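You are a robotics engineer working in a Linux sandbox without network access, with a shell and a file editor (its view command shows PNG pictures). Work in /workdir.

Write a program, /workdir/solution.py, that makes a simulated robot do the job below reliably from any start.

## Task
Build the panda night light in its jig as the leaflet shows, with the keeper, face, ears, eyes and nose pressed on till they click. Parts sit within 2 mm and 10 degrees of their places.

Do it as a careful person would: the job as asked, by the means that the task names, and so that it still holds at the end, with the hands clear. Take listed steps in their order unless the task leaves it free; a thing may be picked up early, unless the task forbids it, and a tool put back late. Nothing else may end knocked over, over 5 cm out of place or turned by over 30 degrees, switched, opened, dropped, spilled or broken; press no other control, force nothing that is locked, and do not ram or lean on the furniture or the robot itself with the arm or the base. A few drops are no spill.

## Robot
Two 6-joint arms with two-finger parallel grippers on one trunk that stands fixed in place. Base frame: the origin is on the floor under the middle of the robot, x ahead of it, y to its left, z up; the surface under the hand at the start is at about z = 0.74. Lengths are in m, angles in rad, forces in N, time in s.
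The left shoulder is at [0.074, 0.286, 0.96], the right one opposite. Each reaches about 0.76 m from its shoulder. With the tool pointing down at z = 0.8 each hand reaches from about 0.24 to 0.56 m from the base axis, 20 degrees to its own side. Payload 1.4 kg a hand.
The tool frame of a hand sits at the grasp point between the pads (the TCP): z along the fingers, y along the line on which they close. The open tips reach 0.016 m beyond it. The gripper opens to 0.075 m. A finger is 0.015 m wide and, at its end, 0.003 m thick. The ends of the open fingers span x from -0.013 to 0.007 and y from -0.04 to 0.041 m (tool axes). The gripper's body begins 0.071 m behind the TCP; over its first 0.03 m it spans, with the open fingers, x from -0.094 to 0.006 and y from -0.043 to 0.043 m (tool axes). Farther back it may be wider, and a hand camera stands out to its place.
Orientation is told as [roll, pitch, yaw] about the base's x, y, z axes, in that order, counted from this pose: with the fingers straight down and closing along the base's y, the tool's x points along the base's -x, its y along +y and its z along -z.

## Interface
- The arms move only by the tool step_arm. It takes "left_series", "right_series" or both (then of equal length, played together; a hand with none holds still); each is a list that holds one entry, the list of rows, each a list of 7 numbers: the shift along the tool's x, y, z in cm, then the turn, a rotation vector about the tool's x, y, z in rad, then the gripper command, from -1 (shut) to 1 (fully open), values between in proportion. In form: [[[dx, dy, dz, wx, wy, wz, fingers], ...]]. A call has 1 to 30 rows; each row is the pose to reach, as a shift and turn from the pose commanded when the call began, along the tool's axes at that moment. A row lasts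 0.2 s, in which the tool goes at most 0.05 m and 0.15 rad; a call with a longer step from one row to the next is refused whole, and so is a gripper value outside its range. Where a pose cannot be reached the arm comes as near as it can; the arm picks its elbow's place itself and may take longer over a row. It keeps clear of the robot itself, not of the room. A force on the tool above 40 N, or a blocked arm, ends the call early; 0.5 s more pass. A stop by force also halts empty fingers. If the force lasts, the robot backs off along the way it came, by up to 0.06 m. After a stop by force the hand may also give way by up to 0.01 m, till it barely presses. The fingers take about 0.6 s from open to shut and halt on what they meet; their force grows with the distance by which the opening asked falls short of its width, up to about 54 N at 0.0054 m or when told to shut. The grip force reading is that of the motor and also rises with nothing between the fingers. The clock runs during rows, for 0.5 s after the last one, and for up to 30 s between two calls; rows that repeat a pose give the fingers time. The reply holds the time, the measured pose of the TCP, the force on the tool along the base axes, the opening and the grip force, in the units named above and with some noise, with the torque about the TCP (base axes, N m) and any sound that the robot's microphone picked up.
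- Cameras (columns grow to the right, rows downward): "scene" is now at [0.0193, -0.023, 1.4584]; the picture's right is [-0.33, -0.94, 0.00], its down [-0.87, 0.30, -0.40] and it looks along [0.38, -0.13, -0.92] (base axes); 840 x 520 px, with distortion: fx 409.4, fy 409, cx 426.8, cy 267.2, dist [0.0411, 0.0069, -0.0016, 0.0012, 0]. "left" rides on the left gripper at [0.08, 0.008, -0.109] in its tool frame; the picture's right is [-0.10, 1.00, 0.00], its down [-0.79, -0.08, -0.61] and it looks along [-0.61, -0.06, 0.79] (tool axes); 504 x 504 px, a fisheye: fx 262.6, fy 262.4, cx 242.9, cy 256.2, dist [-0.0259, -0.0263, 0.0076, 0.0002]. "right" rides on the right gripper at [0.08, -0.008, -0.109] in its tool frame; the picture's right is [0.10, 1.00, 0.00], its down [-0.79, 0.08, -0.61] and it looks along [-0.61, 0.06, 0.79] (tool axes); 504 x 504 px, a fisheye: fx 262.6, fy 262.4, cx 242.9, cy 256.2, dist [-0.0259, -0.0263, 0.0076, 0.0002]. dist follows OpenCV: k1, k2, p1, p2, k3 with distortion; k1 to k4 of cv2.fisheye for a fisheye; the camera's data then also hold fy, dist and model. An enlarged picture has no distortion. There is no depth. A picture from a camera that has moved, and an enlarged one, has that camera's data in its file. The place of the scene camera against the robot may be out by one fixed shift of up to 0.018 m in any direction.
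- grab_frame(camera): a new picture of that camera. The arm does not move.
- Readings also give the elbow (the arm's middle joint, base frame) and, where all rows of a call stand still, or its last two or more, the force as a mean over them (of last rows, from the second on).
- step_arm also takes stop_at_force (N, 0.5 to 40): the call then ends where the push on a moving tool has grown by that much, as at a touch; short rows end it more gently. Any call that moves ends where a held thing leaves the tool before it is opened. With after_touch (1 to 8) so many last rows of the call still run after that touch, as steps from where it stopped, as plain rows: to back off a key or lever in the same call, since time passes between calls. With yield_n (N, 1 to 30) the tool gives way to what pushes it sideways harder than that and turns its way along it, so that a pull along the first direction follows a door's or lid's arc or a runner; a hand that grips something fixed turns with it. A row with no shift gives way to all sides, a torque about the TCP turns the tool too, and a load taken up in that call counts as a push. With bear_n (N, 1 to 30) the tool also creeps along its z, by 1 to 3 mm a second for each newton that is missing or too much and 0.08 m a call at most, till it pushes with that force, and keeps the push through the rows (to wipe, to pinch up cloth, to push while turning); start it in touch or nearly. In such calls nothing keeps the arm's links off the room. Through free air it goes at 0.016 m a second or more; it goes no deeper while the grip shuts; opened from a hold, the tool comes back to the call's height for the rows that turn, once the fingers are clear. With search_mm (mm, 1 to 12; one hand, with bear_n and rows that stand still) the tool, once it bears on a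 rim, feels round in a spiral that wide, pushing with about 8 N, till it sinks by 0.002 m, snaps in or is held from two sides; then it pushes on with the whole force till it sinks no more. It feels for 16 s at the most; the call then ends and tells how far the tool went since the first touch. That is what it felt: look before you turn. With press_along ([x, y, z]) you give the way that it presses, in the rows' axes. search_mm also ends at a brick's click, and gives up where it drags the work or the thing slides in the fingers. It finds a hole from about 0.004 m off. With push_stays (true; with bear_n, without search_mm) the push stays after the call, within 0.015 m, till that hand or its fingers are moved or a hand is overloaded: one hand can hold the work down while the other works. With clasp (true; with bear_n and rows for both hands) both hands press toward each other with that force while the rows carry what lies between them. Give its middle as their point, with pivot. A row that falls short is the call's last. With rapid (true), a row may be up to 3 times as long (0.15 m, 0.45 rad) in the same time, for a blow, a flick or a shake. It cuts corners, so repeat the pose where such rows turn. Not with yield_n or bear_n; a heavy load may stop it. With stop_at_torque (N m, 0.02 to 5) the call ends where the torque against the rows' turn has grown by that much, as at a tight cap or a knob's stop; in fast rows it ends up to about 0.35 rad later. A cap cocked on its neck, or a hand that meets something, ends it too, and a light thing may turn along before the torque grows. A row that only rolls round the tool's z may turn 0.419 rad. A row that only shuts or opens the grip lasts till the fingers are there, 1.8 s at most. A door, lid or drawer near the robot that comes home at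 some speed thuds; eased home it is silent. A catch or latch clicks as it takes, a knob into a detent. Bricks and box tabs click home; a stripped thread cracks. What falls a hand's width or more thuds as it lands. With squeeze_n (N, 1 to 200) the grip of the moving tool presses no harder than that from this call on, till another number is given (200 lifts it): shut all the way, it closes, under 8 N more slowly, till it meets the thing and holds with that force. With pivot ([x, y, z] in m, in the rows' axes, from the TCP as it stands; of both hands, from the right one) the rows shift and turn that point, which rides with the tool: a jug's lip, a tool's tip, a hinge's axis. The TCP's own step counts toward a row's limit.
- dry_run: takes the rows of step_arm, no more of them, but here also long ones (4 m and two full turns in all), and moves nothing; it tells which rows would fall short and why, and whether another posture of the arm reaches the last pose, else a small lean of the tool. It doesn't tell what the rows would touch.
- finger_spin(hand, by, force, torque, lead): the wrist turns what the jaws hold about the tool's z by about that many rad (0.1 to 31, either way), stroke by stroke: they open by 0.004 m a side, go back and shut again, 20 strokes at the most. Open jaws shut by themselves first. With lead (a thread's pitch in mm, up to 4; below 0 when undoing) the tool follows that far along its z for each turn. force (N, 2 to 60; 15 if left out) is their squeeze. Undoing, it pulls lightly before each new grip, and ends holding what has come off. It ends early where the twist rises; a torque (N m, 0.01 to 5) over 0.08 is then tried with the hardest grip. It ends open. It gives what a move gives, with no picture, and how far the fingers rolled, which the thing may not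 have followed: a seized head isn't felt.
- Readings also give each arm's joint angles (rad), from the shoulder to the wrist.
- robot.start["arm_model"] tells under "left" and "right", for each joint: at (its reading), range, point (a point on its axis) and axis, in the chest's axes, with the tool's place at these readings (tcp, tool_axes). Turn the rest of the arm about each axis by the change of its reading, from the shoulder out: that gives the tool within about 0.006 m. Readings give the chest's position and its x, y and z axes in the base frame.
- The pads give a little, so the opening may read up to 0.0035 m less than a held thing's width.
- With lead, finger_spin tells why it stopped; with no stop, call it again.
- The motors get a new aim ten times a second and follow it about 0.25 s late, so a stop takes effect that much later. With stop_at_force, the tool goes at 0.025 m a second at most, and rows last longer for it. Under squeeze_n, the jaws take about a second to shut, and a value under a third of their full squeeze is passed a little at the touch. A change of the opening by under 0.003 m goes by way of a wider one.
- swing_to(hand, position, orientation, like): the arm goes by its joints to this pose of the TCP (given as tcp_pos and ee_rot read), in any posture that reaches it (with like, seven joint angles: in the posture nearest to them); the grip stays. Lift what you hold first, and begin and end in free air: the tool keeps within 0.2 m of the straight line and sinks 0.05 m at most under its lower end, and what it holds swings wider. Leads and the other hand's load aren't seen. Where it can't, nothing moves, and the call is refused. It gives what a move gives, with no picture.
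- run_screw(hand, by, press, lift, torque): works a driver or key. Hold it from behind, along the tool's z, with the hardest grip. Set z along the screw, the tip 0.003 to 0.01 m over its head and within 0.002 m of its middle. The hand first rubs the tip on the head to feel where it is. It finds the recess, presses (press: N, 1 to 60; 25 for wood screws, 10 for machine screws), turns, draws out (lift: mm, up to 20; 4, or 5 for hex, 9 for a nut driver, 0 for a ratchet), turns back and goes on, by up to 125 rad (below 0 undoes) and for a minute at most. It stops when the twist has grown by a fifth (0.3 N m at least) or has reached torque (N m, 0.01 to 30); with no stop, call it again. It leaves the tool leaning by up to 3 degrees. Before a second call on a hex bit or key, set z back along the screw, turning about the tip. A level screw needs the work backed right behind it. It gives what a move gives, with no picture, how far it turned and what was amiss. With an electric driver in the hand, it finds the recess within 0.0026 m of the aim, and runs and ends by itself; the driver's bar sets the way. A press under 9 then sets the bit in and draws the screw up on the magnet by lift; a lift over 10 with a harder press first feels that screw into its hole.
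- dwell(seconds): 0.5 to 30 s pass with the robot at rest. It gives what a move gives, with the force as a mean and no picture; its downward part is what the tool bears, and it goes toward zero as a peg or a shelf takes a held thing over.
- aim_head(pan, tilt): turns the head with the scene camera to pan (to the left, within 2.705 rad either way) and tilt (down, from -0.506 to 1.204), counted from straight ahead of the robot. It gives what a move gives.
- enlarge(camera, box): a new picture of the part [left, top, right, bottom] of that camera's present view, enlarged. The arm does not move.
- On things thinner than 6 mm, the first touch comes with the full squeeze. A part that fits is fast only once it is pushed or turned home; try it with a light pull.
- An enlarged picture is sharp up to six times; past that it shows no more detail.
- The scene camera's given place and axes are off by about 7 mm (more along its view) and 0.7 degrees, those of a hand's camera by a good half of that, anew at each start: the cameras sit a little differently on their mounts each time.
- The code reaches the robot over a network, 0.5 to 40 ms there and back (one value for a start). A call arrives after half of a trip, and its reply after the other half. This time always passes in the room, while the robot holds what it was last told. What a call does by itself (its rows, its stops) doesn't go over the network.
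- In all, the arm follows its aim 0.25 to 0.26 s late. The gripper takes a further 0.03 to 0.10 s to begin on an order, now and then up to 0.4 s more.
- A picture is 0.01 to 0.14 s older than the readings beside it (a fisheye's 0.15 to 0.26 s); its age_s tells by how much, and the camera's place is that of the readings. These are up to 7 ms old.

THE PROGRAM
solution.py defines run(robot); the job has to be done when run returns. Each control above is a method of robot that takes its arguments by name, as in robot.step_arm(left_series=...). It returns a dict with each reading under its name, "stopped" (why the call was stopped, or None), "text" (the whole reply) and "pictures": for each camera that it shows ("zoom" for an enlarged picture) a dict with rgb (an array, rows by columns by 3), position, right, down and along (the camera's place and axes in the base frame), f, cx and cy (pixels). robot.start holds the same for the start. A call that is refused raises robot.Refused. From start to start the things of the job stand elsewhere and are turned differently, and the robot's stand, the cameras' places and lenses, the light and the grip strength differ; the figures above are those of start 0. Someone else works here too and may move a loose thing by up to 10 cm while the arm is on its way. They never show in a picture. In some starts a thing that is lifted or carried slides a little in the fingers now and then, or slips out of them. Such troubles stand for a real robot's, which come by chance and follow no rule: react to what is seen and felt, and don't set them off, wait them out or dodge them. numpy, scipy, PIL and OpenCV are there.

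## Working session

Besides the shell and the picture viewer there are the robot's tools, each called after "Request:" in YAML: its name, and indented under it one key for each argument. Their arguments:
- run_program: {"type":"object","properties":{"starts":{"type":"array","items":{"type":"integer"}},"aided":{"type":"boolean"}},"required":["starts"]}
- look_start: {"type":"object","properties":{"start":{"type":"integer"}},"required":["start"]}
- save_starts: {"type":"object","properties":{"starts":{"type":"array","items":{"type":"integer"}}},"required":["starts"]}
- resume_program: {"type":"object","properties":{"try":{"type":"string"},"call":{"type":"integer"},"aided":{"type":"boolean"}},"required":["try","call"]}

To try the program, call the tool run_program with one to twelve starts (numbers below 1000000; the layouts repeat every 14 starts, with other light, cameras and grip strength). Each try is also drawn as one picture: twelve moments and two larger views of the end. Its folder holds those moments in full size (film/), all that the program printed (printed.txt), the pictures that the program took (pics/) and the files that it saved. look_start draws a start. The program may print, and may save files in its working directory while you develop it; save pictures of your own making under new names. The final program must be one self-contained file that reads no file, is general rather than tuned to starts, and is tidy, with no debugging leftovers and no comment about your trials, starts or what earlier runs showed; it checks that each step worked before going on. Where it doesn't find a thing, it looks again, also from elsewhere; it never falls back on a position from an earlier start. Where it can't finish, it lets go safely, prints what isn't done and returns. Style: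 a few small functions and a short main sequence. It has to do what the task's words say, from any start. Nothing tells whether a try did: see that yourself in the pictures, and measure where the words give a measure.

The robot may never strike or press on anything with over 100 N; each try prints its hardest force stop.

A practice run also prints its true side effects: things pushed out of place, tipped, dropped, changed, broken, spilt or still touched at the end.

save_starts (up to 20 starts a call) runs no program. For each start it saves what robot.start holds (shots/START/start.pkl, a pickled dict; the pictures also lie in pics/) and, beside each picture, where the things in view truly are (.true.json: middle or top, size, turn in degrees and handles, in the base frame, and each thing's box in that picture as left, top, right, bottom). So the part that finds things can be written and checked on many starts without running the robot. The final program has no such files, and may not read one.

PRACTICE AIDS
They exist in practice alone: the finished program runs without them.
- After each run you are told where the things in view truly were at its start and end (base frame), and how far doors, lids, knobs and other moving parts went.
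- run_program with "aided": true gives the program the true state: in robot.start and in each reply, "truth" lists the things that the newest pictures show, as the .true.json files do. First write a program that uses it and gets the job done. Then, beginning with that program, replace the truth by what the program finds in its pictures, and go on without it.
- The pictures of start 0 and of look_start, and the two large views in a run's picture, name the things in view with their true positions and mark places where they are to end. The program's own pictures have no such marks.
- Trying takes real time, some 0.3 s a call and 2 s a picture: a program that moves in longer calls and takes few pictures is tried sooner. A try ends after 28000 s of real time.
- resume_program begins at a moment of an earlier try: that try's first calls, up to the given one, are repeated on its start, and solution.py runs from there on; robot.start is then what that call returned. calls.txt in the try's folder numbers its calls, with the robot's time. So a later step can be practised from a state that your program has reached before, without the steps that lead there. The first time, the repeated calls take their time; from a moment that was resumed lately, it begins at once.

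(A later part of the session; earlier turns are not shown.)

```bash
cd /workdir; cat src/a_geo.py src/b_shape.py
```

```text
"""Builds the panda night light: finds each part by camera, picks it up, turns it upright and seats it."""
from collections import namedtuple
from contextlib import suppress

import cv2
import numpy as np
from numpy.linalg import inv, norm
from scipy.ndimage import gaussian_filter1d
from scipy.spatial import ConvexHull
from scipy.spatial.transform import Rotation

MM = 0.001
DEG = np.pi / 180
X, Y, Z = np.eye(3)
DOWN = np.diag([-1.0, 1.0, -1.0])


class Trouble(Exception):
    """A step did not work out; it may be tried again."""


class Stopped(Trouble):
    """An arm was stopped by what it met."""


# ---------------------------------------------------------------- poses

def unit(v):
    return v / norm(v, axis=-1, keepdims=True)


def rot(v):
    return Rotation.from_rotvec(v).as_matrix()


def rotvec(R):
    return Rotation.from_matrix(R).as_rotvec()


def pose(p=(0, 0, 0), R=np.eye(3)):
    """4 x 4 poses from places and rotations, one or many."""
    p, R = np.asarray(p, float), np.asarray(R, float)
    T = np.zeros(np.broadcast_shapes(p.shape[:-1], R.shape[:-2]) + (4, 4))
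    T[..., :3, :3], T[..., :3, 3], T[..., 3, 3] = R, p, 1
    return T


def spot(x, y, z):
    return pose(np.array([x, y, z]) * MM)


def turn(axis, angles):
    return pose(R=rot(np.multiply.outer(angles, axis)))


def carry(T, p):
    """Points moved by a pose."""
    shift = T[..., :3, 3]
    return p @ np.swapaxes(T[..., :3, :3], -1, -2) + (shift[..., None, :] if np.ndim(p) > 1 else shift)


def diff(A, B):
    """The shift and the turn that lead from pose B to pose A."""
    return np.r_[A[:3, 3] - B[:3, 3], rotvec(A[:3, :3] @ B[:3, :3].T)]


def nudge(T, d):
    return pose(T[:3, 3] + d[:3], rot(d[3:]) @ T[:3, :3])


def angle(a, b, axis):
    """The turn about the axis that leads from a to b."""
    along = (a * axis).sum(-1) * (b * axis).sum(-1)
    return np.arctan2((np.cross(a, b) * axis).sum(-1), (a * b).sum(-1) - along)


def grid(*ranges):
    return np.stack(np.meshgrid(*ranges, indexing="ij"), -1).reshape(-1, len(ranges))


def span(half, step):
    return np.arange(-int(half / step), int(half / step) + 1) * step


# ---------------------------------------------------------------- shapes (sizes in mm)

def oval(a, b, z, x=0, y=0, power=2.0, n=48):
    t = (np.arange(n) + 0.5) * 2 * np.pi / n
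    r = (abs(np.cos(t)) ** power + abs(np.sin(t)) ** power) ** (-1 / power)
    return np.c_[x + a * r * np.cos(t), y + b * r * np.sin(t), np.full(n, z)] * MM


def disc(r, z, x=0, y=0):
    return oval(r, r, z, x, y)


def rect(a, b, z, x=0, y=0):
    return (np.array([[a, b, 0], [-a, b, 0], [-a, -b, 0], [a, -b, 0]]) + [x, y, z]) * MM


def block(a, b, low, high, x=0, y=0):
    return np.r_[rect(a, b, low, x, y), rect(a, b, high, x, y)]


def lathe(*profile, x=0, y=0):
    return np.vstack([disc(r, z, x, y) for r, z in profile])


def egg(a, b, *profile):
    return np.vstack([oval(a - inset, b - inset, z, power=2.36, n=72) for inset, z in profile])


class Shape:
    """Convex solids and flat marks on them, with points sampled along all their edges."""

    def __init__(self, solids, marks=(), step=0.5 * MM, creases=True):
        self.corners, self.planes, edges = np.vstack(solids), [], []
        for points in solids:
            hull = ConvexHull(points)
            n = hull.equations[:, :3]
            self.planes.append(np.unique(hull.equations.round(7), axis=0))
            edges += [[points[ends[k - 1]], points[ends[k - 2]], n[f], n[g]]
                      for f, ends in enumerate(hull.simplices) for k, g in enumerate(hull.neighbors[f])
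                      if g > f and n[f] @ n[g] < 0.99999]
        for mark in marks:
            n = unit(np.cross(mark[1] - mark[0], mark[2] - mark[1]))
            edges += [[p, q, n, n] for p, q in zip(mark, np.roll(mark, 1, 0))]
        p, q, n1, n2 = np.array(edges).transpose(1, 0, 2)
        count = np.ceil(norm(q - p, axis=1) / step).astype(int)
        i = np.repeat(np.arange(len(p)), count)
        self.piece, self.n1, self.n2 = (q - p)[i] / count[i, None], n1[i], n2[i]
        self.points = p[i] + self.piece * np.concatenate([np.arange(k) + 0.5 for k in count])[:, None]
        bend = (self.n1 * self.n2).sum(1)
        self.marked = bend > 0.999999
        self.sharp = self.marked | (bend < 0.3) & creases
        self.buried = np.any([(self.points @ h[:, :3].T + h[:, 3]).max(1) < -0.05 * MM for h in self.planes], 0)
        self.middle = (self.corners.min(0) + self.corners.max(0)) / 2
        self.radius = norm(self.corners - self.middle, axis=1).max()

    def hides(self, eye, points):
        """Which of the points lie behind the solids, seen from the eye."""
        hidden = np.zeros(len(points), bool)
        points = points + unit(eye - points) * 0.6 * MM
        for h in self.planes:
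            a, b = points @ h[:, :3].T + h[:, 3], h[:, :3] @ eye + h[:, 3]
            t = a / (a - b + 1e-15)
            hidden |= np.where(a > 0, np.where(b > 0, 9, t), 0).max(1) < np.where((b > 0) & (a <= 0), t, 1).min(1)
        return hidden

    def outline(self, eye):
        """The edge points that show from the eye."""
        front1, front2 = (((eye - self.points) * n).sum(1) > 0 for n in (self.n1, self.n2))
        i = np.flatnonzero((front1 != front2) | self.sharp & front1)
        return i[self.marked[i] | ~(self.buried[i] | self.hides(eye, self.points[i]))]


def button(r, h, inset, bevel, rings=()):
    body, peg = lathe((r, 0), (r, h - bevel), (r - inset, h)), lathe((2.6, 0), (2.6, -5.2), (1.8, -6))
    return Shape([body, peg], [disc(ring, h) for ring in rings])


def fingers(gap, sections):
    """Both fingers, from sections (z, front x, back x, thickness); each stretch is one solid."""
    rings = [[[front, 0, z], [front, thick, z], [back, 0, z]] for z, front, back, thick in sections]
    solids = [np.vstack(rings[:5])] + [np.vstack(pair) for pair in zip(rings[4:], rings[5:])]
    return Shape([(s * MM + Y * gap / 2) * [1, side, 1] for s in solids for side in (1, -1)], creases=False)


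FINGER = [(16, 4, -5, 2.3), (15, 5.4, -6.5, 2.4), (13, 5.7, -8.3, 2.8), (0, 6.5, -19, 4.7), (-12, 6.5, -27, 6.4),
          (-62, 7, -90, 25)]
BOTH = (1, -1)
SHELL_SOLIDS = [egg(30.1, 38.1, (2, 0), (0, 2), (0, 14.5))] + [
    np.r_[lathe((8, 7.6), (8, 14.4), x=33.3, y=34.5 * s), lathe((6, 7.6), (6, 14.4), x=19, y=23 * s)] for s in BOTH]
SHELL_MARKS = ([egg(27.15, 35.3, (0, 14.5))] + [disc(3.06, 14.4, 33.3, 34.5 * s) for s in BOTH]
               + [rect(3.38, 0.95, 2.8, y=6.35 * s) for s in BOTH])
SHELL = Shape(SHELL_SOLIDS, SHELL_MARKS)
JIG = Shape(SHELL_SOLIDS + [block(42, 52, -19.8, 0)] + [block(6, 17, 0, 6.2, x=36.4 * s) for s in BOTH]
            + [block(15, 6, 0, 6.2, y=44.35 * s) for s in BOTH], SHELL_MARKS, step=MM)
WALL = np.stack([egg(a, b, (0, z)) for a, b in ((30.1, 38.1), (27.15, 35.3)) for z in (0, 14.5)], 1)[::4]
HOLLOW_JIG = Shape([block(42, 52, -19.8, 0), egg(29, 37, (0, 0), (0, 2.8)), *SHELL_SOLIDS[1:],
                    *np.concatenate([WALL, np.roll(WALL, 1, 0)], 1)], step=20 * MM)
HOLDERS = Shape([block(11.4, 31.5, -20, -2.4, 10, 115), block(12, 75, -20, -13, -57, -135)], step=4 * MM)
LEAFLET = Shape([carry(turn(Y, 30 * DEG), block(1, 210, 0, 308, x=1))], step=4 * MM, creases=False)
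BLADE = Shape([np.r_[block(5, 2.9, 0, 8.1), rect(4.3, 2.2, 8.8)], block(3.15, 0.75, -18.3, 0)])
KEEPER = Shape([block(8.3, 12.65, 0.2, 11.85)], [rect(5.4, 9.95, 0.2)[::-1]])
CIRCUIT = Shape([egg(21.9, 30, (0, 0), (0, 1.56)), lathe((6.56, 1.56), (6.56, 10.2), (5.4, 11.4))],
                [disc(2.5, 1.56, y=22 * s) for s in BOTH])
FACE = Shape([egg(30, 38, (0, 0), (0, 11.15), (1.3, 14.24), (3.33, 15.93))],
             [disc(2.8, 15.93, 5.05, 14.9 * s) for s in BOTH] + [disc(2.8, 15.93, -10.9)]
             + [disc(3.6, 16, -9.9, 23 * s) for s in BOTH], step=MM)
EAR = button(11, 11, 1.9, 2.3)
EYE = button(8, 7.9, 1.63, 2.1, rings=(3.48, 1.58))
NOSE = button(6, 7.9, 1.83, 1.8)


class Kind:
    """A kind of part: its looks, the ways it can lie and be held, and how it goes in (mm, degrees).
    Let go in one of the `tipping` tilts, it falls into the rest of the given number."""

    def __init__(self, name, shape, paint, area, sides, band, spins, rests, entry, snaps, tipping=()):
        self.name, self.shape, self.paint, self.area = name, shape, paint, area
        self.entry, self.snaps, self.foot = entry * MM, snaps, band[0] * MM
        self.round = spins > 2
        self.spins = turn(Z, np.arange(spins) * 2 * np.pi / spins)
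        self.tilts = pose(R=rot(np.array([*rests, *(tilt for tilt, _ in tipping)]) * DEG))
        self.rests = self.tilts[:len(rests)]
        self.falls = np.array([*range(len(rests)), *(rest for _, rest in tipping)])
        grasps, widths, holds = [], [], []
        pitch, x, z = grid(span(179, 7.5) * DEG, np.array([-4, -1, 2]) * MM, np.array([8, 10.5, 13, 15]) * MM).T
        for azimuth, width, half in sides:
            middle = spot(0, 0, np.mean(band)) @ turn(Z, azimuth * DEG)
            G = middle @ turn(Y, pitch) @ pose(R=DOWN) @ pose(-np.c_[x, 0 * x, z])
            patch = grid(np.linspace(-half, half, 5), [0], np.linspace(-0.5, 0.5, 12) * np.ptp(band))
            px, _, pz = np.moveaxis(carry(inv(G) @ middle, patch * MM), -1, 0) / MM
            hold = ((pz < 15.5) & (px < 5) & (px > np.interp(pz, (0, 13, 16), (-19, -8, -5)))).mean(1)
            grasps, widths, holds = [*grasps, *G], [*widths, *[width * MM] * len(G)], [*holds, *hold / hold.max()]
        firm = np.array(holds) > 0.45
        self.grasps, self.widths, self.holds = (np.array(a)[firm] for a in (grasps, widths, holds))

    def lies(self):
        """Orientations to try on a picture: each rest, level or leaning, turned all round."""
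        if self.round:
            tilts = turn(Y, np.array([25, 45, 65, 90, 125]) * DEG)
            return [np.eye(4), turn(Y, np.pi), *(turn(Z, a * DEG) @ R for R in tilts for a in range(0, 360, 30))]
        leans = [np.eye(4), *(turn(axis, 23 * DEG) for axis in (X, -X, Y, -Y))]
        rests = [np.eye(4), *(R for R in self.rests if R[2, 2] < 0.9)]
        return [turn(Z, a * DEG) @ lean @ R for R in rests for lean in leans for a in range(0, 360, 20)]


def button_kind(name, shape, paint, area, r, side):
    rests = [(0, np.degrees(np.arctan2(6, r - 1.8)), 0), (0, 90, 0), (0, 180, 0)]
    return Kind(name, shape, paint, area, [(0, 2 * r, 0)], (0, side), 24, rests, entry=6, snaps=True,
                tipping=[((0, 97.5, 0), 1)])


BLADES = Kind("blade", BLADE, "gold", 120, [(0, 5.8, 5), (90, 10, 3)], (0, 8), 2,
              [(97, 0, 0), (0, 96, 0)], entry=18.3, snaps=False)
KEEPERS = Kind("keeper", KEEPER, "orange", 520, [(0, 25.8, 8), (90, 17, 12)], (0, 11.8), 2,
               [(0, 0, 0), (0, 90, 0), (90, 0, 0), (180, 0, 0)], entry=8.8, snaps=True,
               tipping=[((0, 30, 0), 0), ((30, 0, 0), 0), ((0, 105, 0), 1)])
CIRCUITS = Kind("circuit board", CIRCUIT, "green", 2000, [(a, 13.1, 0) for a in range(0, 180, 15)], (1.56, 10.2), 2,
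                [(0, 0, 0)], entry=5.3, snaps=False)
FACES = Kind("face", FACE, "white", 4000, [(90, 60, 3), (270, 60, 3)], (0, 11.2), 1, [(0, 0, 0)], entry=5, snaps=True)
EARS = button_kind("ear", EAR, "black", 420, 11, 8.7)
EYES = button_kind("eye", EYE, "black", 240, 8, 5.8)
NOSES = button_kind("nose", NOSE, "pink", 160, 6, 6.1)

# The leaflet's steps, with each part's place in the jig's frame: x toward the ears, origin under the shell.
FACE_SEAT = spot(0, 0, 14.5)
STEPS = [(BLADES, spot(0, 6.35, 2.8)), (BLADES, spot(0, -6.35, 2.8)), (KEEPERS, spot(0, 0, 2.8)),
         (CIRCUITS, spot(0, 0, 15.5)), (FACES, FACE_SEAT),
         (EARS, spot(33.3, 34.5, 14.4)), (EARS, spot(33.3, -34.5, 14.4)),
         (EYES, spot(5.05, 14.9, 30.4)), (EYES, spot(5.05, -14.9, 30.4)), (NOSES, spot(-10.9, 0, 30.4))]
```

```bash
cd /workdir; cat src/c_view.py src/d_arm.py
```

```text
# ---------------------------------------------------------------- pictures

def camera_pose(picture):
    axes = np.c_[picture["right"], picture["down"], picture["along"]]
    return pose(picture["position"], Rotation.from_matrix(axes).as_matrix())


def project(picture, points):
    """Pixels of points given in the camera's frame."""
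    xy, k = points[..., :2] / np.maximum(points[..., 2:], 1e-6), picture.get("dist")
    if picture.get("model") == "fisheye":
        r = norm(points[..., :2], axis=-1, keepdims=True) + 1e-12
        t = np.arctan2(r, points[..., 2:])
        xy = points[..., :2] / r * t * np.polyval([*k[::-1], 1], t * t)
    elif k is not None:
        xy = xy * np.polyval([k[1], k[0], 1], (xy ** 2).sum(-1, keepdims=True))
    return xy * [picture["f"], picture.get("fy", picture["f"])] + [picture["cx"], picture["cy"]]


PAINTS = {"white": (0.04, 0.04), "mat": (-0.22, 0.08), "wood": (0.31, 0.44), "orange": (0.6, 0.8),
          "pink": (0.42, -0.02), "green": (-0.7, 0.5), "gold": (0.25, 0.9)}


def painted(rgb, paint):
    """Which colours are nearest to a paint, going by the log ratios of red to green and green to blue."""
    hue = -np.diff(np.log(rgb + 10), axis=-1)
    nearest = np.argmin([norm(hue - p, axis=-1) for p in PAINTS.values()], 0)
    dark = rgb.max(-1) < 68
    if paint in ("black", "white"):
        return (nearest == 0) & (dark == (paint == "black"))
    return nearest == list(PAINTS).index(paint)


def sample(image, pixels):
    maps = np.float32(pixels).reshape(len(pixels), -1, 2)
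    parts = [cv2.remap(image, maps[i:i + 30000], None, cv2.INTER_LINEAR, borderMode=cv2.BORDER_REPLICATE)
             for i in range(0, len(maps), 30000)]
    return np.concatenate(parts).reshape(pixels.shape[:-1] + image.shape[2:])


def body(points, T):
    """Those of a part's points that are not on its peg or stem."""
    above = carry(inv(T), points)[:, 2] > -0.5 * MM
    return points[above] if above.any() else points


FINE = (1, 0.7, 0.5, 0.35, 0.25, 0.2)


class View:
    """A picture with its camera's pose; fits shapes to the edges in it."""

    def __init__(self, picture, camera, covers=()):
        self.picture, self.camera, self.covers = picture, camera, list(covers)
        self.image, self.fields = picture["rgb"].astype(np.float32), {}

    def pixels(self, points):
        return project(self.picture, carry(inv(self.camera), points))

    def scale(self, T):
        return self.picture["f"] / norm(T[:3, 3] - self.camera[:3, 3])

    def shows(self, points, covers=()):
        u = self.pixels(points)
        seen = ((u > 3) & (u < np.array(self.image.shape[1::-1]) - 4)).all(1)
        for shape, T in [*self.covers, *covers]:
            seen[seen] = ~shape.hides(carry(inv(T), self.camera[:3, 3]), carry(inv(T), points[seen]))
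        return seen

    def edges(self, shape, T, covers=()):
        """Points, pixels, normals and lengths of the pieces of edge that should show."""
        i = shape.outline(carry(inv(T), self.camera[:3, 3]))
        i = i[self.shows(carry(T, shape.points[i]), covers)]
        points = carry(T, shape.points[i])
        u = self.pixels(points)
        along = self.pixels(points + shape.piece[i] @ T[:3, :3].T) - u
        length = norm(along, axis=1) + 1e-9
        return points, u, along[:, ::-1] * [1, -1] / length[:, None], length

    def field(self, blur):
        """The direction of the edges at each pixel, as a doubled angle."""
        blur = max(1, round(blur / 2))
        if blur not in self.fields:
            smooth = cv2.GaussianBlur(np.log(self.image + 20), (0, 0), blur)
            g = cv2.Sobel(smooth, -1, 1, 0) + 1j * cv2.Sobel(smooth, -1, 0, 1)
            z = (g * g).sum(2) / ((abs(g) ** 2).sum(2) + (0.25 / blur) ** 2)
            self.fields[blur] = cv2.GaussianBlur(np.float32(np.dstack([z.real, z.imag])), (0, 0), blur)
        return self.fields[blur]

    def sweep(self, shape, T, shifts, blur, covers=(), paint=None):
        """How well the shape fits at best when moved by one of the shifts, and its pose then."""
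        points, _, n, length = self.edges(shape, T, covers)
        if len(points) < 10:
            return 0, T
        i = np.searchsorted(np.cumsum(length), np.linspace(0, length.sum(), 122)[1:-1])
        found = sample(self.field(blur * self.scale(T)), self.pixels(points[i] + shifts[:, None]))
        scores = (found * np.c_[n[i, 0] ** 2 - n[i, 1] ** 2, 2 * n[i, 0] * n[i, 1]]).sum(2).mean(1)
        if paint:
            scores *= self.tint(paint, body(points[i], T)[::4] + shifts[:, None])
        return scores.max(), pose(shifts[scores.argmax()]) @ T

    def around(self, T, across, deep, step):
        """Shifts across the line of sight to a pose, and along it."""
        ray = unit(T[:3, 3] - self.camera[:3, 3])
        right = unit(np.cross(self.camera[:3, 1], ray))
        steps = grid(span(across, step), span(across, step), span(deep, 4 * step))
        return steps @ np.array([right, np.cross(ray, right), ray])

    def seek(self, u, n, reach):
        """The offset along n of the best edge near each pixel, and its weight."""
        k = span(reach * 1.5 + 4, 1)
        lines = u[:, None] + k[:, None] * n[:, None]
        profile = sum(sample(self.image, lines + j * n[:, None, ::-1] * [1, -1]) for j in (-1.5, 0, 1.5)) / 3
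        slope = norm(gaussian_filter1d(profile, 1, axis=1, order=1), axis=2)
        contrast = (slope / (gaussian_filter1d(profile.mean(2), 2, axis=1) + 20))[:, 1:-1]
        a, b, c = slope[:, :-2], slope[:, 1:-1], slope[:, 2:]
        merit = ((b > a) & (b >= c)) * np.sqrt(contrast) * np.exp(-0.5 * (k[1:-1] / reach) ** 2)
        best = np.arange(len(u)), merit.argmax(1)
        offset = k[1:-1][best[1]] + np.clip(0.5 * (a - c)[best] / ((a - 2 * b + c)[best] - 1e-9), -1, 1)
        return offset, (merit[best] > 0) * contrast[best] ** 2 / (contrast[best] ** 2 + 0.04 ** 2)

    def fit(self, shape, T, spread, prior=None, covers=(), reaches=(2, 1.4, 1, 0.7, 0.5, 0.35, 0.25, 0.25)):
        """The share of the edges found, and the pose that lays the shape on them."""
        prior, trust = T if prior is None else prior, np.diag(1 / np.square([*spread, 0.15 * MM / shape.radius]))
        for reach in reaches:
            points, u, n, length = self.edges(shape, T, covers)
            if len(points) < 10:
                return 0, T
            slack = max(reach * MM * self.scale(T), 1.5) / 3
            offset, weight = self.seek(u, n, 3 * slack)
            moves = [*np.eye(3)] + [np.cross(axis, points - T[:3, 3]) for axis in np.eye(3)]
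            moves.append(points - points.mean(0))  # the shape's size is not known exactly either
            J = np.array([((self.pixels(points + m * 1e-5) - u) * n).sum(1) * 1e5 for m in moves]).T
            step = np.zeros(7)
            for _ in range(4):
                w = weight * np.minimum(length, 6) / 12 / (slack + (offset - J @ step) ** 2 / slack) ** 2
                step = np.linalg.solve(J.T * w @ J + trust, J.T * w @ offset + trust @ [*diff(prior, T), 0])
            T = nudge(T, step[:6])
        return np.average(weight * (abs(offset - J @ step) < 1.2), weights=length), T

    def tint(self, paint, outlines):
        """How well the picture has a paint just inside outlines, from 0 to 1."""
        if paint not in self.fields:
            self.fields[paint] = np.float32(painted(cv2.GaussianBlur(self.image, (0, 0), 0.7), paint))
        inside = 0.8 * outlines + 0.2 * outlines.mean(-2, keepdims=True)
        return np.minimum(sample(self.fields[paint], self.pixels(inside)).mean(-1) / 0.6, 1)


def spread(shift, lift, tilt, spin):
    """How far a pose may be off: in mm sideways and in height, in degrees of tilt and about the vertical."""
    return np.array([shift * MM, shift * MM, lift * MM, tilt * DEG, tilt * DEG, spin * DEG])


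def enlarge(robot, name, lens, point, radius):
    """An enlarged picture of the room round a point, which is given in the camera's frame."""
    size = np.array(lens["rgb"].shape[1::-1])
    half = np.clip(radius / norm(point) * lens["f"] / size[1], 1 / 12, 0.49) * size
    middle = np.clip(project(lens, point), half, size - half)
    box = [int(v) for v in (*(middle - half), *(middle + half))]
    return robot.enlarge(camera=name, box=box)["pictures"]["zoom"]


# ---------------------------------------------------------------- arms

STIFFNESS = np.array([80, 80, 90, 20, 10, 10])              # N m / rad
DRAG = np.array([0.007, 0.026, 0.016, 0.012, 0.010, 0.010])  # rad by which a sliding joint trails its aim
SLIDE = np.array([0.01, 0.03, 0.025, 0.03, 0.02, 0.02])    # rad that a joint needs to slide evenly
STROKE = 0.02


def way_in(T):
    """The way a hand comes down on a part: as steeply as its fingers' plane allows."""
    closing = T[..., :3, 1]
    return unit(closing * closing[..., 2:] - Z)


def lifted(T, height):
    return pose(-way_in(T) * height) @ T


class Listener:
    """The robot, with a count of the clicks that its replies tell of."""

    def __init__(self, robot):
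        self.robot, self.start, self.clicks = robot, robot.start, 0

    def __getattr__(self, name):
        def call(**arguments):
            try:
                reply = getattr(self.robot, name)(**arguments)
            except self.robot.Refused as refusal:
                raise Trouble(f"{name} was refused: {refusal}") from refusal
            self.clicks += "snap" in reply["text"] or "click" in reply["text"]
            return reply
        return call


class Chain:
    """An arm's kinematics as the robot reads them."""

    def __init__(self, start, side):
        model, real = start["arm_model"][side], [0, 1, 3, 4, 5, 6]
        chest = pose(start["chest position"], Rotation.from_matrix(np.transpose(start["chest axes"])).as_matrix())
        self.at, self.range, point, axis = (np.array(model[key])[real] for key in ("at", "range", "point", "axis"))
        self.point, self.axis = carry(chest, point), unit(axis) @ chest[:3, :3].T
        self.tool = chest @ pose(model["tcp"], Rotation.from_matrix(np.transpose(model["tool_axes"])).as_matrix())

    def forward(self, q):
        """The tool's pose and its Jacobian."""
        T, points, axes = np.eye(4), [], []
        for point, axis, R in zip(self.point, self.axis, rot(self.axis * (q - self.at)[:, None])):
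            points.append(carry(T, point))
            axes.append(T[:3, :3] @ axis)
            T = T @ pose(point - R @ point, R)
        T = T @ self.tool
        return T, np.c_[np.cross(axes, T[:3, 3] - points), axes].T

    def inverse(self, T):
        """Joint angles for tool poses, and how far they stay from the arm's limits."""
        p, a, n = self.point, self.axis, self.axis[1]
        wrist = p[5] + a[5] * ((p[4] - p[5]) @ a[5])
        moved = np.reshape(T, (-1, 4, 4)) @ inv(self.tool)
        reach = carry(moved, wrist) - p[0]
        swing = angle(np.cross(n, Z), reach, a[0])
        back = rot(-swing[:, None] * a[0])
        reach, R = np.einsum("nij,nj->ni", back, reach) + p[0], back @ moved[:, :3, :3]
        pointing = R @ a[5]
        hinge = unit(np.cross(n, pointing)) * np.sign(np.cross(n, a[5]) @ a[4])
        pitch = angle(a[4], hinge, n)
        pitched = rot(pitch[:, None] * n)
        yaw, roll = angle(pitched @ a[5], pointing, hinge), angle(hinge, R @ a[4], pointing)
        upper, fore, aim = (v @ (np.cross(n, Z) - 1j * Z)
                            for v in (p[2] - p[1], p[3] - p[2], reach + pitched @ (p[3] - wrist) - p[1]))
        bend = np.arccos(np.clip((abs(aim) ** 2 - abs(upper) ** 2 - abs(fore) ** 2) / abs(2 * upper * fore), -1, 1))
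        elbow = np.maximum(bend, 0.3) - np.angle(fore / upper)
        shoulder = np.angle(aim / (upper + fore * np.exp(1j * elbow)))
        middle, half = self.range.mean(1), np.ptp(self.range, axis=1) / 2
        q = (self.at + np.c_[swing, shoulder, elbow, pitch - shoulder - elbow, yaw, roll] - middle + np.pi) \
            % (2 * np.pi) - np.pi
        room = np.minimum((half - abs(q)).min(1), (bend - 0.3) / 2)
        return (np.clip(q, -half, half) + middle).reshape(np.shape(T)[:-2] + (6,)), room.reshape(np.shape(T)[:-2])


class Arm:
    """One arm with its camera; it learns how far its hand truly is from where it is read."""

    def __init__(self, robot, side):
        self.robot, self.side, self.chain = robot, side, Chain(robot.start, side)
        self.lens = robot.start["pictures"][side]
        self.load = None
        self.note(robot.start)
        self.mount = self.told_mount = inv(self.chain.forward(self.q)[0]) @ camera_pose(self.lens)
        self.error = np.zeros(15)
        self.doubt = np.diag(np.square([0.015] * 3 + [0.04] * 3 + [12 * MM] * 3 + [MM] * 3 + [0.007] * 3))
        self.drag, self.stroke, self.strokes = np.array([DRAG, DRAG]), None, 0
        self.aim, self.opening = self.q, 0.075

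    def note(self, reply):
        R = Rotation.from_euler("xyz", reply[self.side + "_ee_rot"]).as_matrix() @ DOWN
        self.q = self.chain.inverse(pose(reply[self.side + "_tcp_pos"], R))[0]
        self.reply, self.gap = reply, reply[self.side + "_finger_gap"]
        TRACE(self)

    def tool(self, q=None, error=None):
        """The hand's true pose at joint readings."""
        q, e = self.q if q is None else q, self.error if error is None else error
        return pose(e[6:9]) @ self.chain.forward(q + e[:6])[0] @ pose(e[9:12], rot(e[12:]))

    def joints(self, T):
        e = self.error
        q, room = self.chain.inverse(pose(-e[6:9]) @ T @ inv(pose(e[9:12], rot(e[12:]))))
        return q - e[:6], room

    def learn(self, seen, true):
        """Kalman step: a thing that stands at the pose `true` was just seen at the pose `seen`."""
        held = inv(self.tool()) @ seen
        H = np.array([diff(self.tool(error=self.error + e) @ held, seen) for e in np.eye(15) * 1e-5]).T * 1e5
        gain = self.doubt @ H.T @ inv(H @ self.doubt @ H.T + np.diag(spread(0.7, 0.7, 0.2, 0.2) ** 2))
        self.error, self.doubt = self.error + gain @ diff(true, seen), self.doubt - gain @ H @ self.doubt

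    def look(self, point, radius):
        picture = enlarge(self.robot, self.side, self.lens, carry(inv(self.tool() @ self.mount), point), radius)
        self.q = self.chain.inverse(camera_pose(picture) @ inv(self.told_mount))[0]
        return View(picture, self.tool() @ self.mount, [(fingers(self.gap, FINGER), self.tool())])

    def swing(self, q):
        """Goes to joint angles in one move; afterwards the arm's aim is known for sure."""
        T = self.chain.forward(q)[0]
        turned = Rotation.from_matrix(T[:3, :3] @ DOWN).as_euler("xyz")
        self.note(self.robot.swing_to(hand=self.side, position=T[:3, 3].tolist(), orientation=turned.tolist()))
        self.aim = q

    def play(self, aims, pace=0.04, **options):
        """Sends joint angles, one set for each row, with more rows where the tool would go faster than `pace`."""
        aims = np.clip(aims, self.chain.range[:, 0] + 0.015, self.chain.range[:, 1] - 0.015)
        aims = [row for start, end in zip([self.aim, *aims], aims) for row in self.ramp(start, end, pace)]
        grip = float(np.clip(self.opening / 0.0375 - 1, -1, 1))
        for i in range(0, len(aims), 30):
            back = inv(self.chain.forward(self.aim)[0])
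            steps = [back @ self.chain.forward(q)[0] for q in aims[i:i + 30]]
            rows = [[*(T[:3, 3] * 100).tolist(), *rotvec(T[:3, :3]).tolist(), grip] for T in steps]
            gap = self.gap
            self.note(self.robot.step_arm(**{self.side + "_series": [rows]}, **options))
            self.aim, why = aims[i:i + 30][-1], self.reply["stopped"]
            if why:
                self.aim = self.q
                if "left the tool" in why and abs(self.gap - gap) < 1.5 * MM:
                    return self.play(aims[i + norm(aims[i:i + 30] - self.q, axis=1).argmin():], pace)
                raise Stopped(f"the {self.side} arm met something")
            if "out of reach" in self.reply["text"]:
                self.swing(self.aim)

    def ramp(self, start, end, pace):
        speed = np.max([abs(self.chain.forward(q)[1] @ (end - start)) for q in (start, (start + end) / 2, end)], 0)
        rows = int(max(norm(speed[:3]) / pace, norm(speed[3:]) / 0.12)) + 1
        return np.linspace(start, end, rows + 1)[1:]

    def grip(self, opening, **options):
        self.opening = opening
        self.play([self.aim] * (3 if opening else 5), **options)

    def prepare(self, T):
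        """Lays out a straight way down to a pose on which every joint slides, so that friction repeats."""
        J = self.chain.forward(self.joints(T)[0])[1]
        straight, tilt = np.linalg.solve(J, np.array([[*way_in(T) * STROKE, 0, 0, 0], [0, 0, 0, *J[3:, 1]]]).T).T
        stroke = max((straight + tilt * a for a in span(0.07, 0.01)),
                     key=lambda s: min(1.2, *abs(s / SLIDE)[1:4]) - 4 * norm(J[3:] @ s))
        early = np.where(stroke < 0, -1, 1) * np.maximum(SLIDE - abs(stroke), 0)
        left = np.linspace(1, 0, 11)[:, None] ** 1.7
        self.stroke, self.strokes = -stroke * left - early * np.maximum(2 * left - 1, 0), 0

    def lead(self, down=True):
        """How far each joint's aim must run ahead of it on the stroke."""
        forward = (self.stroke[0] < 0) == down
        return np.where(forward, self.drag[0], -self.drag[1])

    def descend(self, T, free=True, beyond=0):
        """Comes down the stroke to a pose and slowly on beyond it; returns what is left to go.
        In free air, the joints' drag is learnt from that."""
        q = self.joints(T)[0]
        top, way = q + self.stroke[0] + self.lead(down=False), list(q + self.stroke[1:])
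        for depth in np.linspace(0, 1, 1 + int(beyond / MM * 1.2)) ** 1.4 * beyond:
            way.append(self.joints(lifted(T, -depth))[0])
        self.play([top, top, top, *(way + self.lead())], 0.02)
        T = lifted(T, -beyond)
        if free:
            self.strokes += 1
            for way, sign in enumerate((1, -1)):
                self.drag[way] += sign * (sign * self.stroke[0] < 0) * (q - self.q) / min(self.strokes, 2.5)
            self.drag = np.clip(self.drag, DRAG - 0.03, DRAG + 0.03)
        say('    down', mm(diff(T, self.tool())), ((q - self.q) * 1e3).round())
        return diff(T, self.tool())

    def hover(self, T, within):
        """Comes down to a pose in free air till it is met."""
        return any(norm(self.descend(T)[:3]) < within and self.strokes > 1 for _ in range(4))

    def slide(self, T, pace=0.005):
        """Goes straight to a near pose."""
        step = self.joints(T)[0] - self.q
        lead = np.clip(3 * step, -DRAG, DRAG)
        self.play([self.q + lead + step * k for k in np.linspace(0, 1, int(norm(diff(T, self.tool())[:3]) / pace) + 2)])

    def rise(self, height):
        self.slide(lifted(self.tool(), height))

    def press(self, *forces):
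        """Bears down on what the hand touches, harder and harder till it clicks; the joints' springs give the force."""
        for force in forces:
            if self.robot.clicks:
                return
            bend = self.chain.forward(self.q)[1][2] * -force / STIFFNESS
            with suppress(Stopped):
                self.play([self.q + bend + np.clip(bend, -DRAG, DRAG)] * 2, 0.008)
            say('  press', force, 'z %.1f' % (self.tool()[2, 3] / MM), self.reply[self.side + '_contact_force'])
```

```bash
cd /workdir; cat src/e_bench.py src/f_plan.py
```

```text
# ---------------------------------------------------------------- the bench

# Upright prisms in the jig's frame (mm): middle x and y, half sizes, corner radius, top, turn.
TABLE, MAT = -32, -20
FITTINGS = [(-35, 0, 100, 220, 8, MAT, 0), (0, 0, 42, 52, 0, 0, 0), (0, 0, 28, 36, 26, 2.8, 0),
            (0, 0, 42.4, 17, 0, 2.8, 0), (10, 115, 11.4, 31.5, 0, -1.4, 0), (-70, 130, 22, 18, 0, -12, 0),
            (-57, -135, 12, 75, 0, -12, 0), (-112, -80, 14, 45, 0, -12, 0),
            *((36.4 * s, 0, 6, 17, 0, 6.2, 0) for s in BOTH), *((0, 44.35 * s, 15, 6, 0, 6.2, 0) for s in BOTH),
            *((33.3, 34.5 * s, 8, 8, 8, 14.4, 0) for s in BOTH), *((0, 22 * s, 4, 4, 4, 15.5, 0) for s in BOTH),
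            *((0, 22 * s, 2, 2, 2, 21, 0) for s in BOTH), *((25.5 * s, 0, 2, 3, 0, 19, 0) for s in BOTH),
            *((0, 33.5 * s, 3, 2, 0, 19, 0) for s in BOTH),
            *((x, y, 1.5, 4.5, 1.5, 14.5, np.arctan2(y / 36.7 ** 2, x / 28.6 ** 2))
              for x, y, _ in oval(28.6, 36.7, 0, power=2.36, n=24) / MM)]
NEIGHBOURS = [(0, 650, 135, 400, 0, -18, 0), (0, 670, 135, 400, 0, 62, 0),
              (-20, -675, 130, 400, 0, -10, 0), (-20, -730, 130, 400, 0, 20, 0)]


def beside(prism, points):
    """How far points lie outside a prism's ground plan."""
    x, y, a, b, r, _, yaw = prism
    p = (points[..., 0] - x + 1j * (points[..., 1] - y)) * np.exp(-1j * yaw)
    u, v = abs(p.real) - a + r, abs(p.imag) - b + r
    return np.hypot(np.maximum(u, 0), np.maximum(v, 0)) + np.minimum(np.maximum(u, v), 0) - r


def brush(size):
    return cv2.getStructuringElement(cv2.MORPH_ELLIPSE, (size, size))


def hand_balls():
    """Balls that fill the hand (mm): middle, radius, and which finger carries each."""
    balls = []
    for z in (14.8, 12.5, 9.5, 6, 1, -5, -12, -21, -32, -44, -56):
        front, back, thick = (np.interp(-z, [-f[0] for f in FINGER], [f[i] for f in FINGER]) for i in (1, 2, 3))
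        for x, r in ((front - thick / 2, thick / 2), ((front + back) / 2, thick / 2.5), (back + 1, thick / 4)):
            balls += [(x, r * s, z, r + 0.03 * (15 - z), s) for s in BOTH]
    balls += [(x, y, -79, 19, 0) for x in (-81, -55, -30, -7) for y in (-30, 0, 30)]
    balls += [(-44, 0, -112, 42, 0), (-44, 0, -145, 45, 0), (-44, 0, -205, 92, 0), (86, 0, -118, 29, 0),
              (50, 0, -115, 18, 0), (20, 0, -112, 18, 0), (-4, 14, -58, 15, 1), (-4, -14, -58, 15, -1)]
    return np.array(balls)


BALLS = hand_balls()


def hand_at(T, gap):
    return carry(T, BALLS[:, :3] * MM + np.multiply.outer(np.multiply.outer(gap, BALLS[:, 4]), Y) / 2)


class Bench:
    """What stands where: the jig with its board, the leaflet, the robot's own plate and the parts."""

    def __init__(self, jig, leaflet):
        self.jig, self.leaflet, self.built, self.loose = jig, leaflet, [], []
        L = inv(jig) @ leaflet
        yaw = rotvec(L[:3, :3])[2]
        self.backdrop = [(*carry(L, X * (0.1 + h * 0.58))[:2] / MM, 100, 210, 0, TABLE + h / MM + 20, yaw)
                         for h in np.arange(0, 0.26, 0.02)]
        self.place_plate(np.zeros(3))

    def place_plate(self, shift):
        x, y, top = carry(inv(self.jig), np.array([0.062, 0, 0.87]) + shift) / MM
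        self.plate = (x, y, 100, 440, 0, top, -rotvec(self.jig[:3, :3])[2])

    def prism(self, kind, T):
        corners = carry(inv(self.jig) @ T, kind.shape.corners) / MM
        (x, y), (a, b), yaw = cv2.minAreaRect(np.float32(corners[:, :2]))
        boxy = kind in (BLADES, KEEPERS)
        return x, y, a / 2, b / 2, 0 if boxy else min(a, b) * 0.45, corners[:, 2].max(), yaw * DEG

    def solid(self):
        return FITTINGS + [self.prism(kind, T) for kind, T in self.built]

    def ground(self, points):
        """The height of what lies under points."""
        local = carry(inv(self.jig), np.reshape(points, (-1, 3))) / MM
        tops = [np.where(beside(p, local) < 0, p[5], TABLE) for p in self.solid()]
        return self.jig[2, 3] + np.max(tops, 0) * MM

    def dropped(self, shape, T):
        """The pose lowered or raised till the shape touches the ground; in a holder, its peg sinks in."""
        sunk = T[2, 2] > 0.95 and self.ground(T[:3, 3]) > self.jig[2, 3] + (MAT + 3) * MM
        points = carry(T, shape.points[(shape.points[:, 2] > -0.1 * MM) | (not sunk)][::5])
        return pose(Z * (self.ground(points) - points[:, 2]).max()) @ T

    def clearance(self, points, radii, skip=None, most=20):
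        """How far (mm) each set of balls stays from everything but the loose part at `skip`.
        Loose parts are not known so surely, so they count as touched at worst."""
        shape, loose = points.shape[:-1], self.others(skip)
        points, radii = carry(inv(self.jig), points.reshape(-1, 3)) / MM, np.broadcast_to(radii, shape).ravel()
        low = points[:, 2] - radii
        room, near = np.minimum(low - TABLE, most), np.arange(len(low))
        for prism in sorted(self.solid() + NEIGHBOURS + self.backdrop + loose + [self.plate], key=lambda p: -p[5]):
            near = near[low[near] < prism[5] + most]
            reach = np.hypot(*prism[2:4]) + most + radii[near]
            i = near[(abs(points[near, 0] - prism[0]) < reach) & (abs(points[near, 1] - prism[1]) < reach)]
            out, up = beside(prism, points[i]), points[i, 2] - prism[5]
            apart = np.where((out > 0) & (up > 0), np.hypot(out, up), np.maximum(out, up)) - radii[i]
            room[i] = np.minimum(room[i], np.maximum(apart, -0.7) if prism in loose else apart)
        return room.reshape(shape).min(-1)

    def others(self, skip):
        return [p for p in self.loose if skip is None or beside(p, carry(inv(self.jig), skip) / MM) > 3]

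    def covers(self):
        return [(HOLLOW_JIG, self.jig), (HOLDERS, self.jig), (LEAFLET, self.leaflet)] + [(kind.shape, T) for kind, T in self.built]

    def blobs(self, view):
        """Patches of the parts' paints on and round the board, as (paint, place, area in mm2)."""
        xs, ys = np.arange(-178, 190.), np.arange(-380, 340.)
        points = carry(self.jig, grid(xs, ys, [MAT + 5]) * MM)
        u = view.pixels(points).reshape(len(xs), len(ys), 2)
        inside = ((u > 0) & (u < view.image.shape[1::-1])).all(-1)
        plan, found = sample(cv2.GaussianBlur(view.image, (0, 0), 0.7), u), []
        covers, near = self.covers()[2:], grid(span(3, 3), span(3, 3), [0]) * MM
        for paint, crack, thin in (("black", 5, 7), ("pink", 1, 3), ("orange", 3, 7), ("gold", 5, 3), ("green", 7, 9)):
            raw = painted(plan, paint) & inside
            mask = cv2.morphologyEx(np.uint8(raw), cv2.MORPH_CLOSE, brush(crack))
            for contour in cv2.findContours(mask, cv2.RETR_LIST, cv2.CHAIN_APPROX_NONE)[0]:
                if cv2.contourArea(contour) < 300:
                    cv2.drawContours(mask, [cv2.convexHull(contour)], 0, 1, -1)
            mask = cv2.morphologyEx(mask, cv2.MORPH_OPEN, brush(thin))
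            _, labels, stats, middles = cv2.connectedComponentsWithStats(mask)
            solid = np.bincount(labels.ravel(), raw.ravel()) / stats[:, 4] > (0.6 if paint == "black" else 0.3)
            for area, (j, i) in zip(stats[1:, 4][solid[1:]], middles[1:][solid[1:]]):
                point = carry(self.jig, np.array([xs[0] + i, ys[0] + j, MAT + 5]) * MM)
                ours = min(beside(p, np.array([xs[0] + i, ys[0] + j])) for p in NEIGHBOURS) > -8
                if ours and 8 < area < (3000 if paint == "green" else 900) and view.shows(point + near, covers).all():
                    ray = view.camera[:3, 3] - point
                    line = point + np.arange(45, -12, -1)[:, None] * MM * ray / ray[2]
                    found.append((paint, line[np.argmax(line[:, 2] < self.ground(line) + 7 * MM)], area))
        return found

    def identify(self, view, kind, point, across):
        """The best pose of a part that lies near a point, and how well it matches."""
        shape, covers, tries = kind.shape, self.covers(), []
        blur = max(shape.radius / 12, 1.5 / view.scale(pose(point)))
        ray = (point - view.camera[:3, 3]) / (point - view.camera[:3, 3])[2]
        shifts = grid(span(across, blur * 0.9), span(across, blur * 0.9), [0])
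        for R in kind.lies():
            T = pose(point - carry(R, shape.middle)) @ R
            T = pose(ray * (self.dropped(shape, T) - T)[2, 3]) @ T
            tries.append(view.sweep(shape, T, shifts, blur, covers[1:2], kind.paint))
        fits = [self.refine(view, kind, T, covers) for _, T in sorted(tries, key=lambda t: -t[0])[:10]]
        return max(fits, key=lambda f: f[0])

    def refine(self, view, kind, T, covers):
        """Fits a part that rests on the ground: how well it matches, and its pose."""
        T = view.fit(kind.shape, T, spread(5, 7, 12, 12), covers=covers, reaches=(3, 2, 1.4, 1, 0.7))[1]
        level = abs(T[2, 2]) > np.cos(14 * DEG)
        if level:
            T = nudge(T, np.r_[0, 0, 0, np.cross(T[:3, 2], Z * np.sign(T[2, 2]))])
        rest = self.dropped(kind.shape, T)
        ray = T[:3, 3] - view.camera[:3, 3]
        height = (rest - T)[2, 3]
        prior = pose(ray / ray[2] * height) @ T if abs(height) < 4 * MM else T
        share, T = view.fit(kind.shape, T, spread(3, 1.5, 0.3 if level else 6, 6), prior, covers, reaches=(0.7, 0.5, 0.35, 0.25))
        if share == 0:
            return 0, T
        points, _, _, length = view.edges(kind.shape, T, covers)
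        seen = length.sum() / view.scale(T) / (2 * np.pi * kind.shape.radius)
        return share * view.tint(kind.paint, body(points, T)) * min(seen, 1.5) ** 0.3 - 0.1 * (abs(height) > 4 * MM), T


# ---------------------------------------------------------------- planning

Move = namedtuple("Move", "cost arm part hand width end way")


def pose_costs(bench, arm, poses, gaps, target, skip=None, wish=3):
    """How ill each pose of the hand suits: limits of the arm, things in the way, lean, and a poor view."""
    shape, T = poses.shape[:-2], poses.reshape(-1, 4, 4)
    gaps, target = np.broadcast_to(gaps, shape).ravel(), np.broadcast_to(target, (*shape, 3)).reshape(-1, 3)
    lean = np.arccos(np.clip(-T[:, 2, 2], -1, 1))
    costs, i = np.full(len(T), np.inf), np.flatnonzero((lean < 56 * DEG) & (abs(T[:, 2, 1]) < 0.6))
    if len(i):
        room = np.minimum(arm.joints(T[i])[1], arm.joints(lifted(T[i], 30 * MM))[1])
        i, room = i[room > 0.03], room[room > 0.03]
    if len(i):
        clear = bench.clearance(hand_at(T[i], gaps[i]), BALLS[:, 3], skip, wish)
        i, room, clear = (a[clear > -wish / 4] for a in (i, room, clear))
    if len(i):
        sight = unit(carry(T[i], arm.mount[:3, 3]) - target[i])
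        line = target[i, None] + sight[:, None] * np.geomspace(0.012, 0.13, 12)[:, None]
        costs[i] = ((np.maximum(0.25 - room, 0) / 0.1) ** 2 + (2.5 - 2.5 * clear / wish) ** 2 + (lean[i] / 0.5) ** 2
                    + 5 * (bench.clearance(line, 0, skip, 1) < 0) + (np.maximum(0.6 - sight[:, 2], 0) / 0.3) ** 2)
    return costs.reshape(shape)


def stances(away):
    """Poses of a hand that points at the origin from some way off."""
    yaw, pitch, roll = grid(span(179, 15), np.arange(-15, 46, 7.5), (-20, 0, 20)).T * DEG
    return turn(Z, yaw) @ turn(-Y, pitch) @ turn(X, roll) @ pose(R=DOWN) @ pose((0, 0, -away))


def cheapest(costs, what):
    if np.isinf(np.min(costs)):
        raise Trouble("no way to " + what)
    return np.unravel_index(np.argmin(costs), np.shape(costs))


def vantage(bench, arms, point, away, seen=(), slant=48):
    """An arm and a pose of its hand to see a point slantwise, from a side it was not yet seen from."""
    T = pose(point) @ stances(away) @ spot(-8, 0, 0)
    sight = unit(carry(T, arms[0].mount[:3, 3]) - point)
    taste = ((np.arccos(sight[:, 2]) - slant * DEG) / (12 * DEG)) ** 2
    for eye in seen:
        taste += 12 * np.exp(-(norm(sight - unit(eye - point), axis=1) / 0.55) ** 2)
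    a, i = cheapest([pose_costs(bench, arm, T, 0.075, point, point, wish=14) + taste for arm in arms], "look there")
    return arms[a], T[i]


def hold_costs(bench, arms, kind, poses, play, skip):
    """The cost of each grasp (last axis) of a part in each pose, for each arm (first axis)."""
    middles = carry(poses, kind.shape.middle)[:, None] + Z * 2 * MM
    costs = [pose_costs(bench, arm, poses[:, None] @ kind.grasps, kind.widths + play, middles, skip) for arm in arms]
    return np.array(costs) + 4 * (1 - kind.holds) ** 2


def free_places(bench, kind, skip):
    """A few places well inside the mat, with the most room round them."""
    points = carry(bench.jig, grid(np.arange(-100, 35, 10), span(185, 10), [MAT]) * MM)
    local = carry(inv(bench.jig), points) / MM
    others = FITTINGS[1:] + bench.others(skip) + [bench.plate]
    room, places = np.min([beside(p, local) - (p[5] - MAT) / 3 for p in others], 0), []
    while not places or len(places) < 4 and room.max() > kind.shape.radius / MM:
        places.append(points[room.argmax()])
        room[norm(points - places[-1], axis=1) < 0.05] = -np.inf
    return places


def resting(bench, kind, place, tilts):
    """Poses of a part that touches the mat at a place: for each tilt, each way round and each half turn."""
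    level = [pose(-place) @ bench.dropped(kind.shape, pose(place - carry(R, kind.shape.middle) * [1, 1, 0]) @ R)
             for R in tilts]
    halves = kind.spins[::max(1, len(kind.spins) // 2)]
    return pose(place) @ turn(Z, np.arange(0, 360, 24) * DEG)[:, None] @ np.array(level)[:, None, None] @ halves


def plan_drop(bench, arm):
    """Where to lay down what a hand holds."""
    kind, held = arm.load
    ends = [resting(bench, kind, place, [np.eye(4), *kind.tilts]) for place in free_places(bench, kind, None)[:2]]
    ends = np.reshape(ends, (-1, 4, 4))
    costs = pose_costs(bench, arm, ends @ inv(held), arm.gap + 5 * MM, ends[:, :3, 3]) - 3 * ends[:, 2, 2]
    return ends[cheapest(costs, f"lay the {kind.name} down")]


def plan_regrasps(bench, arms, kind, T, value):
    """Poses on the mat where a part can be let go, and for each grasp the cost from there on to its seat."""
    skip, upright = carry(T, kind.shape.middle), kind.tilts[:, 2, 2]
    use = np.flatnonzero(upright > min(T[2, 2], upright[0]) - 0.2)
    ends = np.array([resting(bench, kind, place, kind.tilts[use]) for place in free_places(bench, kind, skip)])
    costs = np.concatenate([hold_costs(bench, arms, kind, at.reshape(-1, 4, 4), 5 * MM, skip) for at in ends], 1)
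    falls = np.searchsorted(use, kind.falls[use])
    for _ in range(3):
        onward = (costs + value[:, None]).min((0, 2)).reshape(ends.shape[:4]).min(3, keepdims=True)
        via = costs + np.broadcast_to(onward[:, falls], ends.shape[:4]).reshape(-1, 1) + 7
        value = np.minimum(value, via.min(1))
    return ends.reshape(-1, 4, 4), via


def plan_drag(bench, arms, kind, T, value):
    """How to draw a part with the shut fingers to where it can be gripped."""
    middle, top = carry(T, kind.shape.middle), carry(T, kind.shape.corners).max(0)[2]
    shifts = np.concatenate([turn(Z, span(179, 30) * DEG)[:, :3, 0] * far for far in (0.018, 0.032, 0.05)])
    skin = carry(T, kind.shape.points[::7]) + Z * 2 * MM
    room = np.min([bench.clearance(skin + k * shifts[:, None], 0, middle) for k in (0.3, 0.65, 1)], 0)
    fine = ((room > min(bench.clearance(skin, 0, middle), 1) - 0.5) & (shifts[:, 0] > -0.01)
            & (bench.ground(middle + 1.3 * shifts) == bench.ground(middle)))
    hands, options = pose([*middle[:2], top]) @ stances(0.016), []
    starts = np.array([pose_costs(bench, arm, hands, 0, middle, middle) for arm in arms])
    for shift in shifts[fine]:
        there = hold_costs(bench, arms, kind, pose(shift) @ T @ kind.spins, 9 * MM, middle)
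        costs = starts + [pose_costs(bench, arm, pose(shift) @ hands, 0, middle + shift, middle) for arm in arms]
        a, i = np.unravel_index(costs.argmin(), costs.shape)
        cost = costs[a, i] + (there.min(1) + value).min() + norm(shift) / 0.02 + (10 if kind is FACES else 30)
        options.append(Move(cost, arms[a], T, hands[i], 0, pose(shift) @ T, "drag"))
    return options


def plan_move(bench, arms, kind, T, seat, failed=()):
    """The next move of a part: straight to its seat if one grasp suits both ends; else to a place on the mat
    where it lies more nearly upright or more freely."""
    skip, parts, ends = carry(T, kind.shape.middle), T @ kind.spins, seat @ kind.spins
    take, put = (hold_costs(bench, arms, kind, at, play * MM, skip) for at, play in ((parts, 6), (ends, 3)))
    for hand in failed:
        take += 4 * np.exp(-4 * norm((parts[:, None] @ kind.grasps - hand)[..., :3, :3], axis=(2, 3)) ** 2)
    lowest = (hand_at(kind.grasps, kind.widths)[..., 2] - BALLS[:, 3] * MM)[:, BALLS[:, 2] > -25].min(1)
    put[..., lowest < kind.foot + 0.7 * MM] = np.inf
    if (take.min(1) + put.min(1)).min() > 14:
        places, via = plan_regrasps(bench, arms, kind, T, put.min(1))
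        ends, put = np.concatenate([ends, places]), np.concatenate([put, via], 1)
    costs = take.min(1) + put.min(1)
    a, g = np.unravel_index(costs.argmin(), costs.shape)
    i, j = take[a, :, g].argmin(), put[a, :, g].argmin()
    options = [Move(costs[a, g], arms[a], parts[i], parts[i] @ kind.grasps[g], kind.widths[g], ends[j],
                    "seat" if j < len(parts) else "mat")]
    if take[a, i, g] > 11:
        options += plan_drag(bench, arms, kind, T, put.min(1))
    return options[cheapest([move.cost for move in options], f"take the {kind.name}")[0]]


def route(bench, arm, q):
    """Waypoints to joint angles that keep the hand, and what it holds, clear of things."""
    ends, best = (arm.tool(arm.aim), arm.tool(q)), (-np.inf, [])
    kind, held = arm.load or (None, np.eye(4))
    middle, radius = (kind.shape.middle, kind.shape.radius) if kind else (np.zeros(3), 0)
    for lift in (0, 0.015, 0.03, 0.05, 0.08, 0.12, 0.17):
        top = max(T[2, 3] for T in ends)
        raised = [arm.joints(pose(Z * min(lift + top - T[2, 3], 2 * lift)) @ T)[0] for T in ends]
        T = np.array([arm.tool(p) for p in np.linspace(*raised, 25)])
        balls = np.concatenate([hand_at(T, arm.opening), carry(T @ held, middle)[:, None]], 1)
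        clear = bench.clearance(balls, np.r_[BALLS[:, 3], radius / MM], most=22)
        far = np.minimum(*(norm((T - E)[:, :2, 3], axis=1) for E in ends))
        margin = (clear - np.minimum(22, 6 + 600 * far)).min()
        best = max(best, (margin, raised + [q]), key=lambda b: b[0])
        if margin >= 0:
            break
    return best[1]
```

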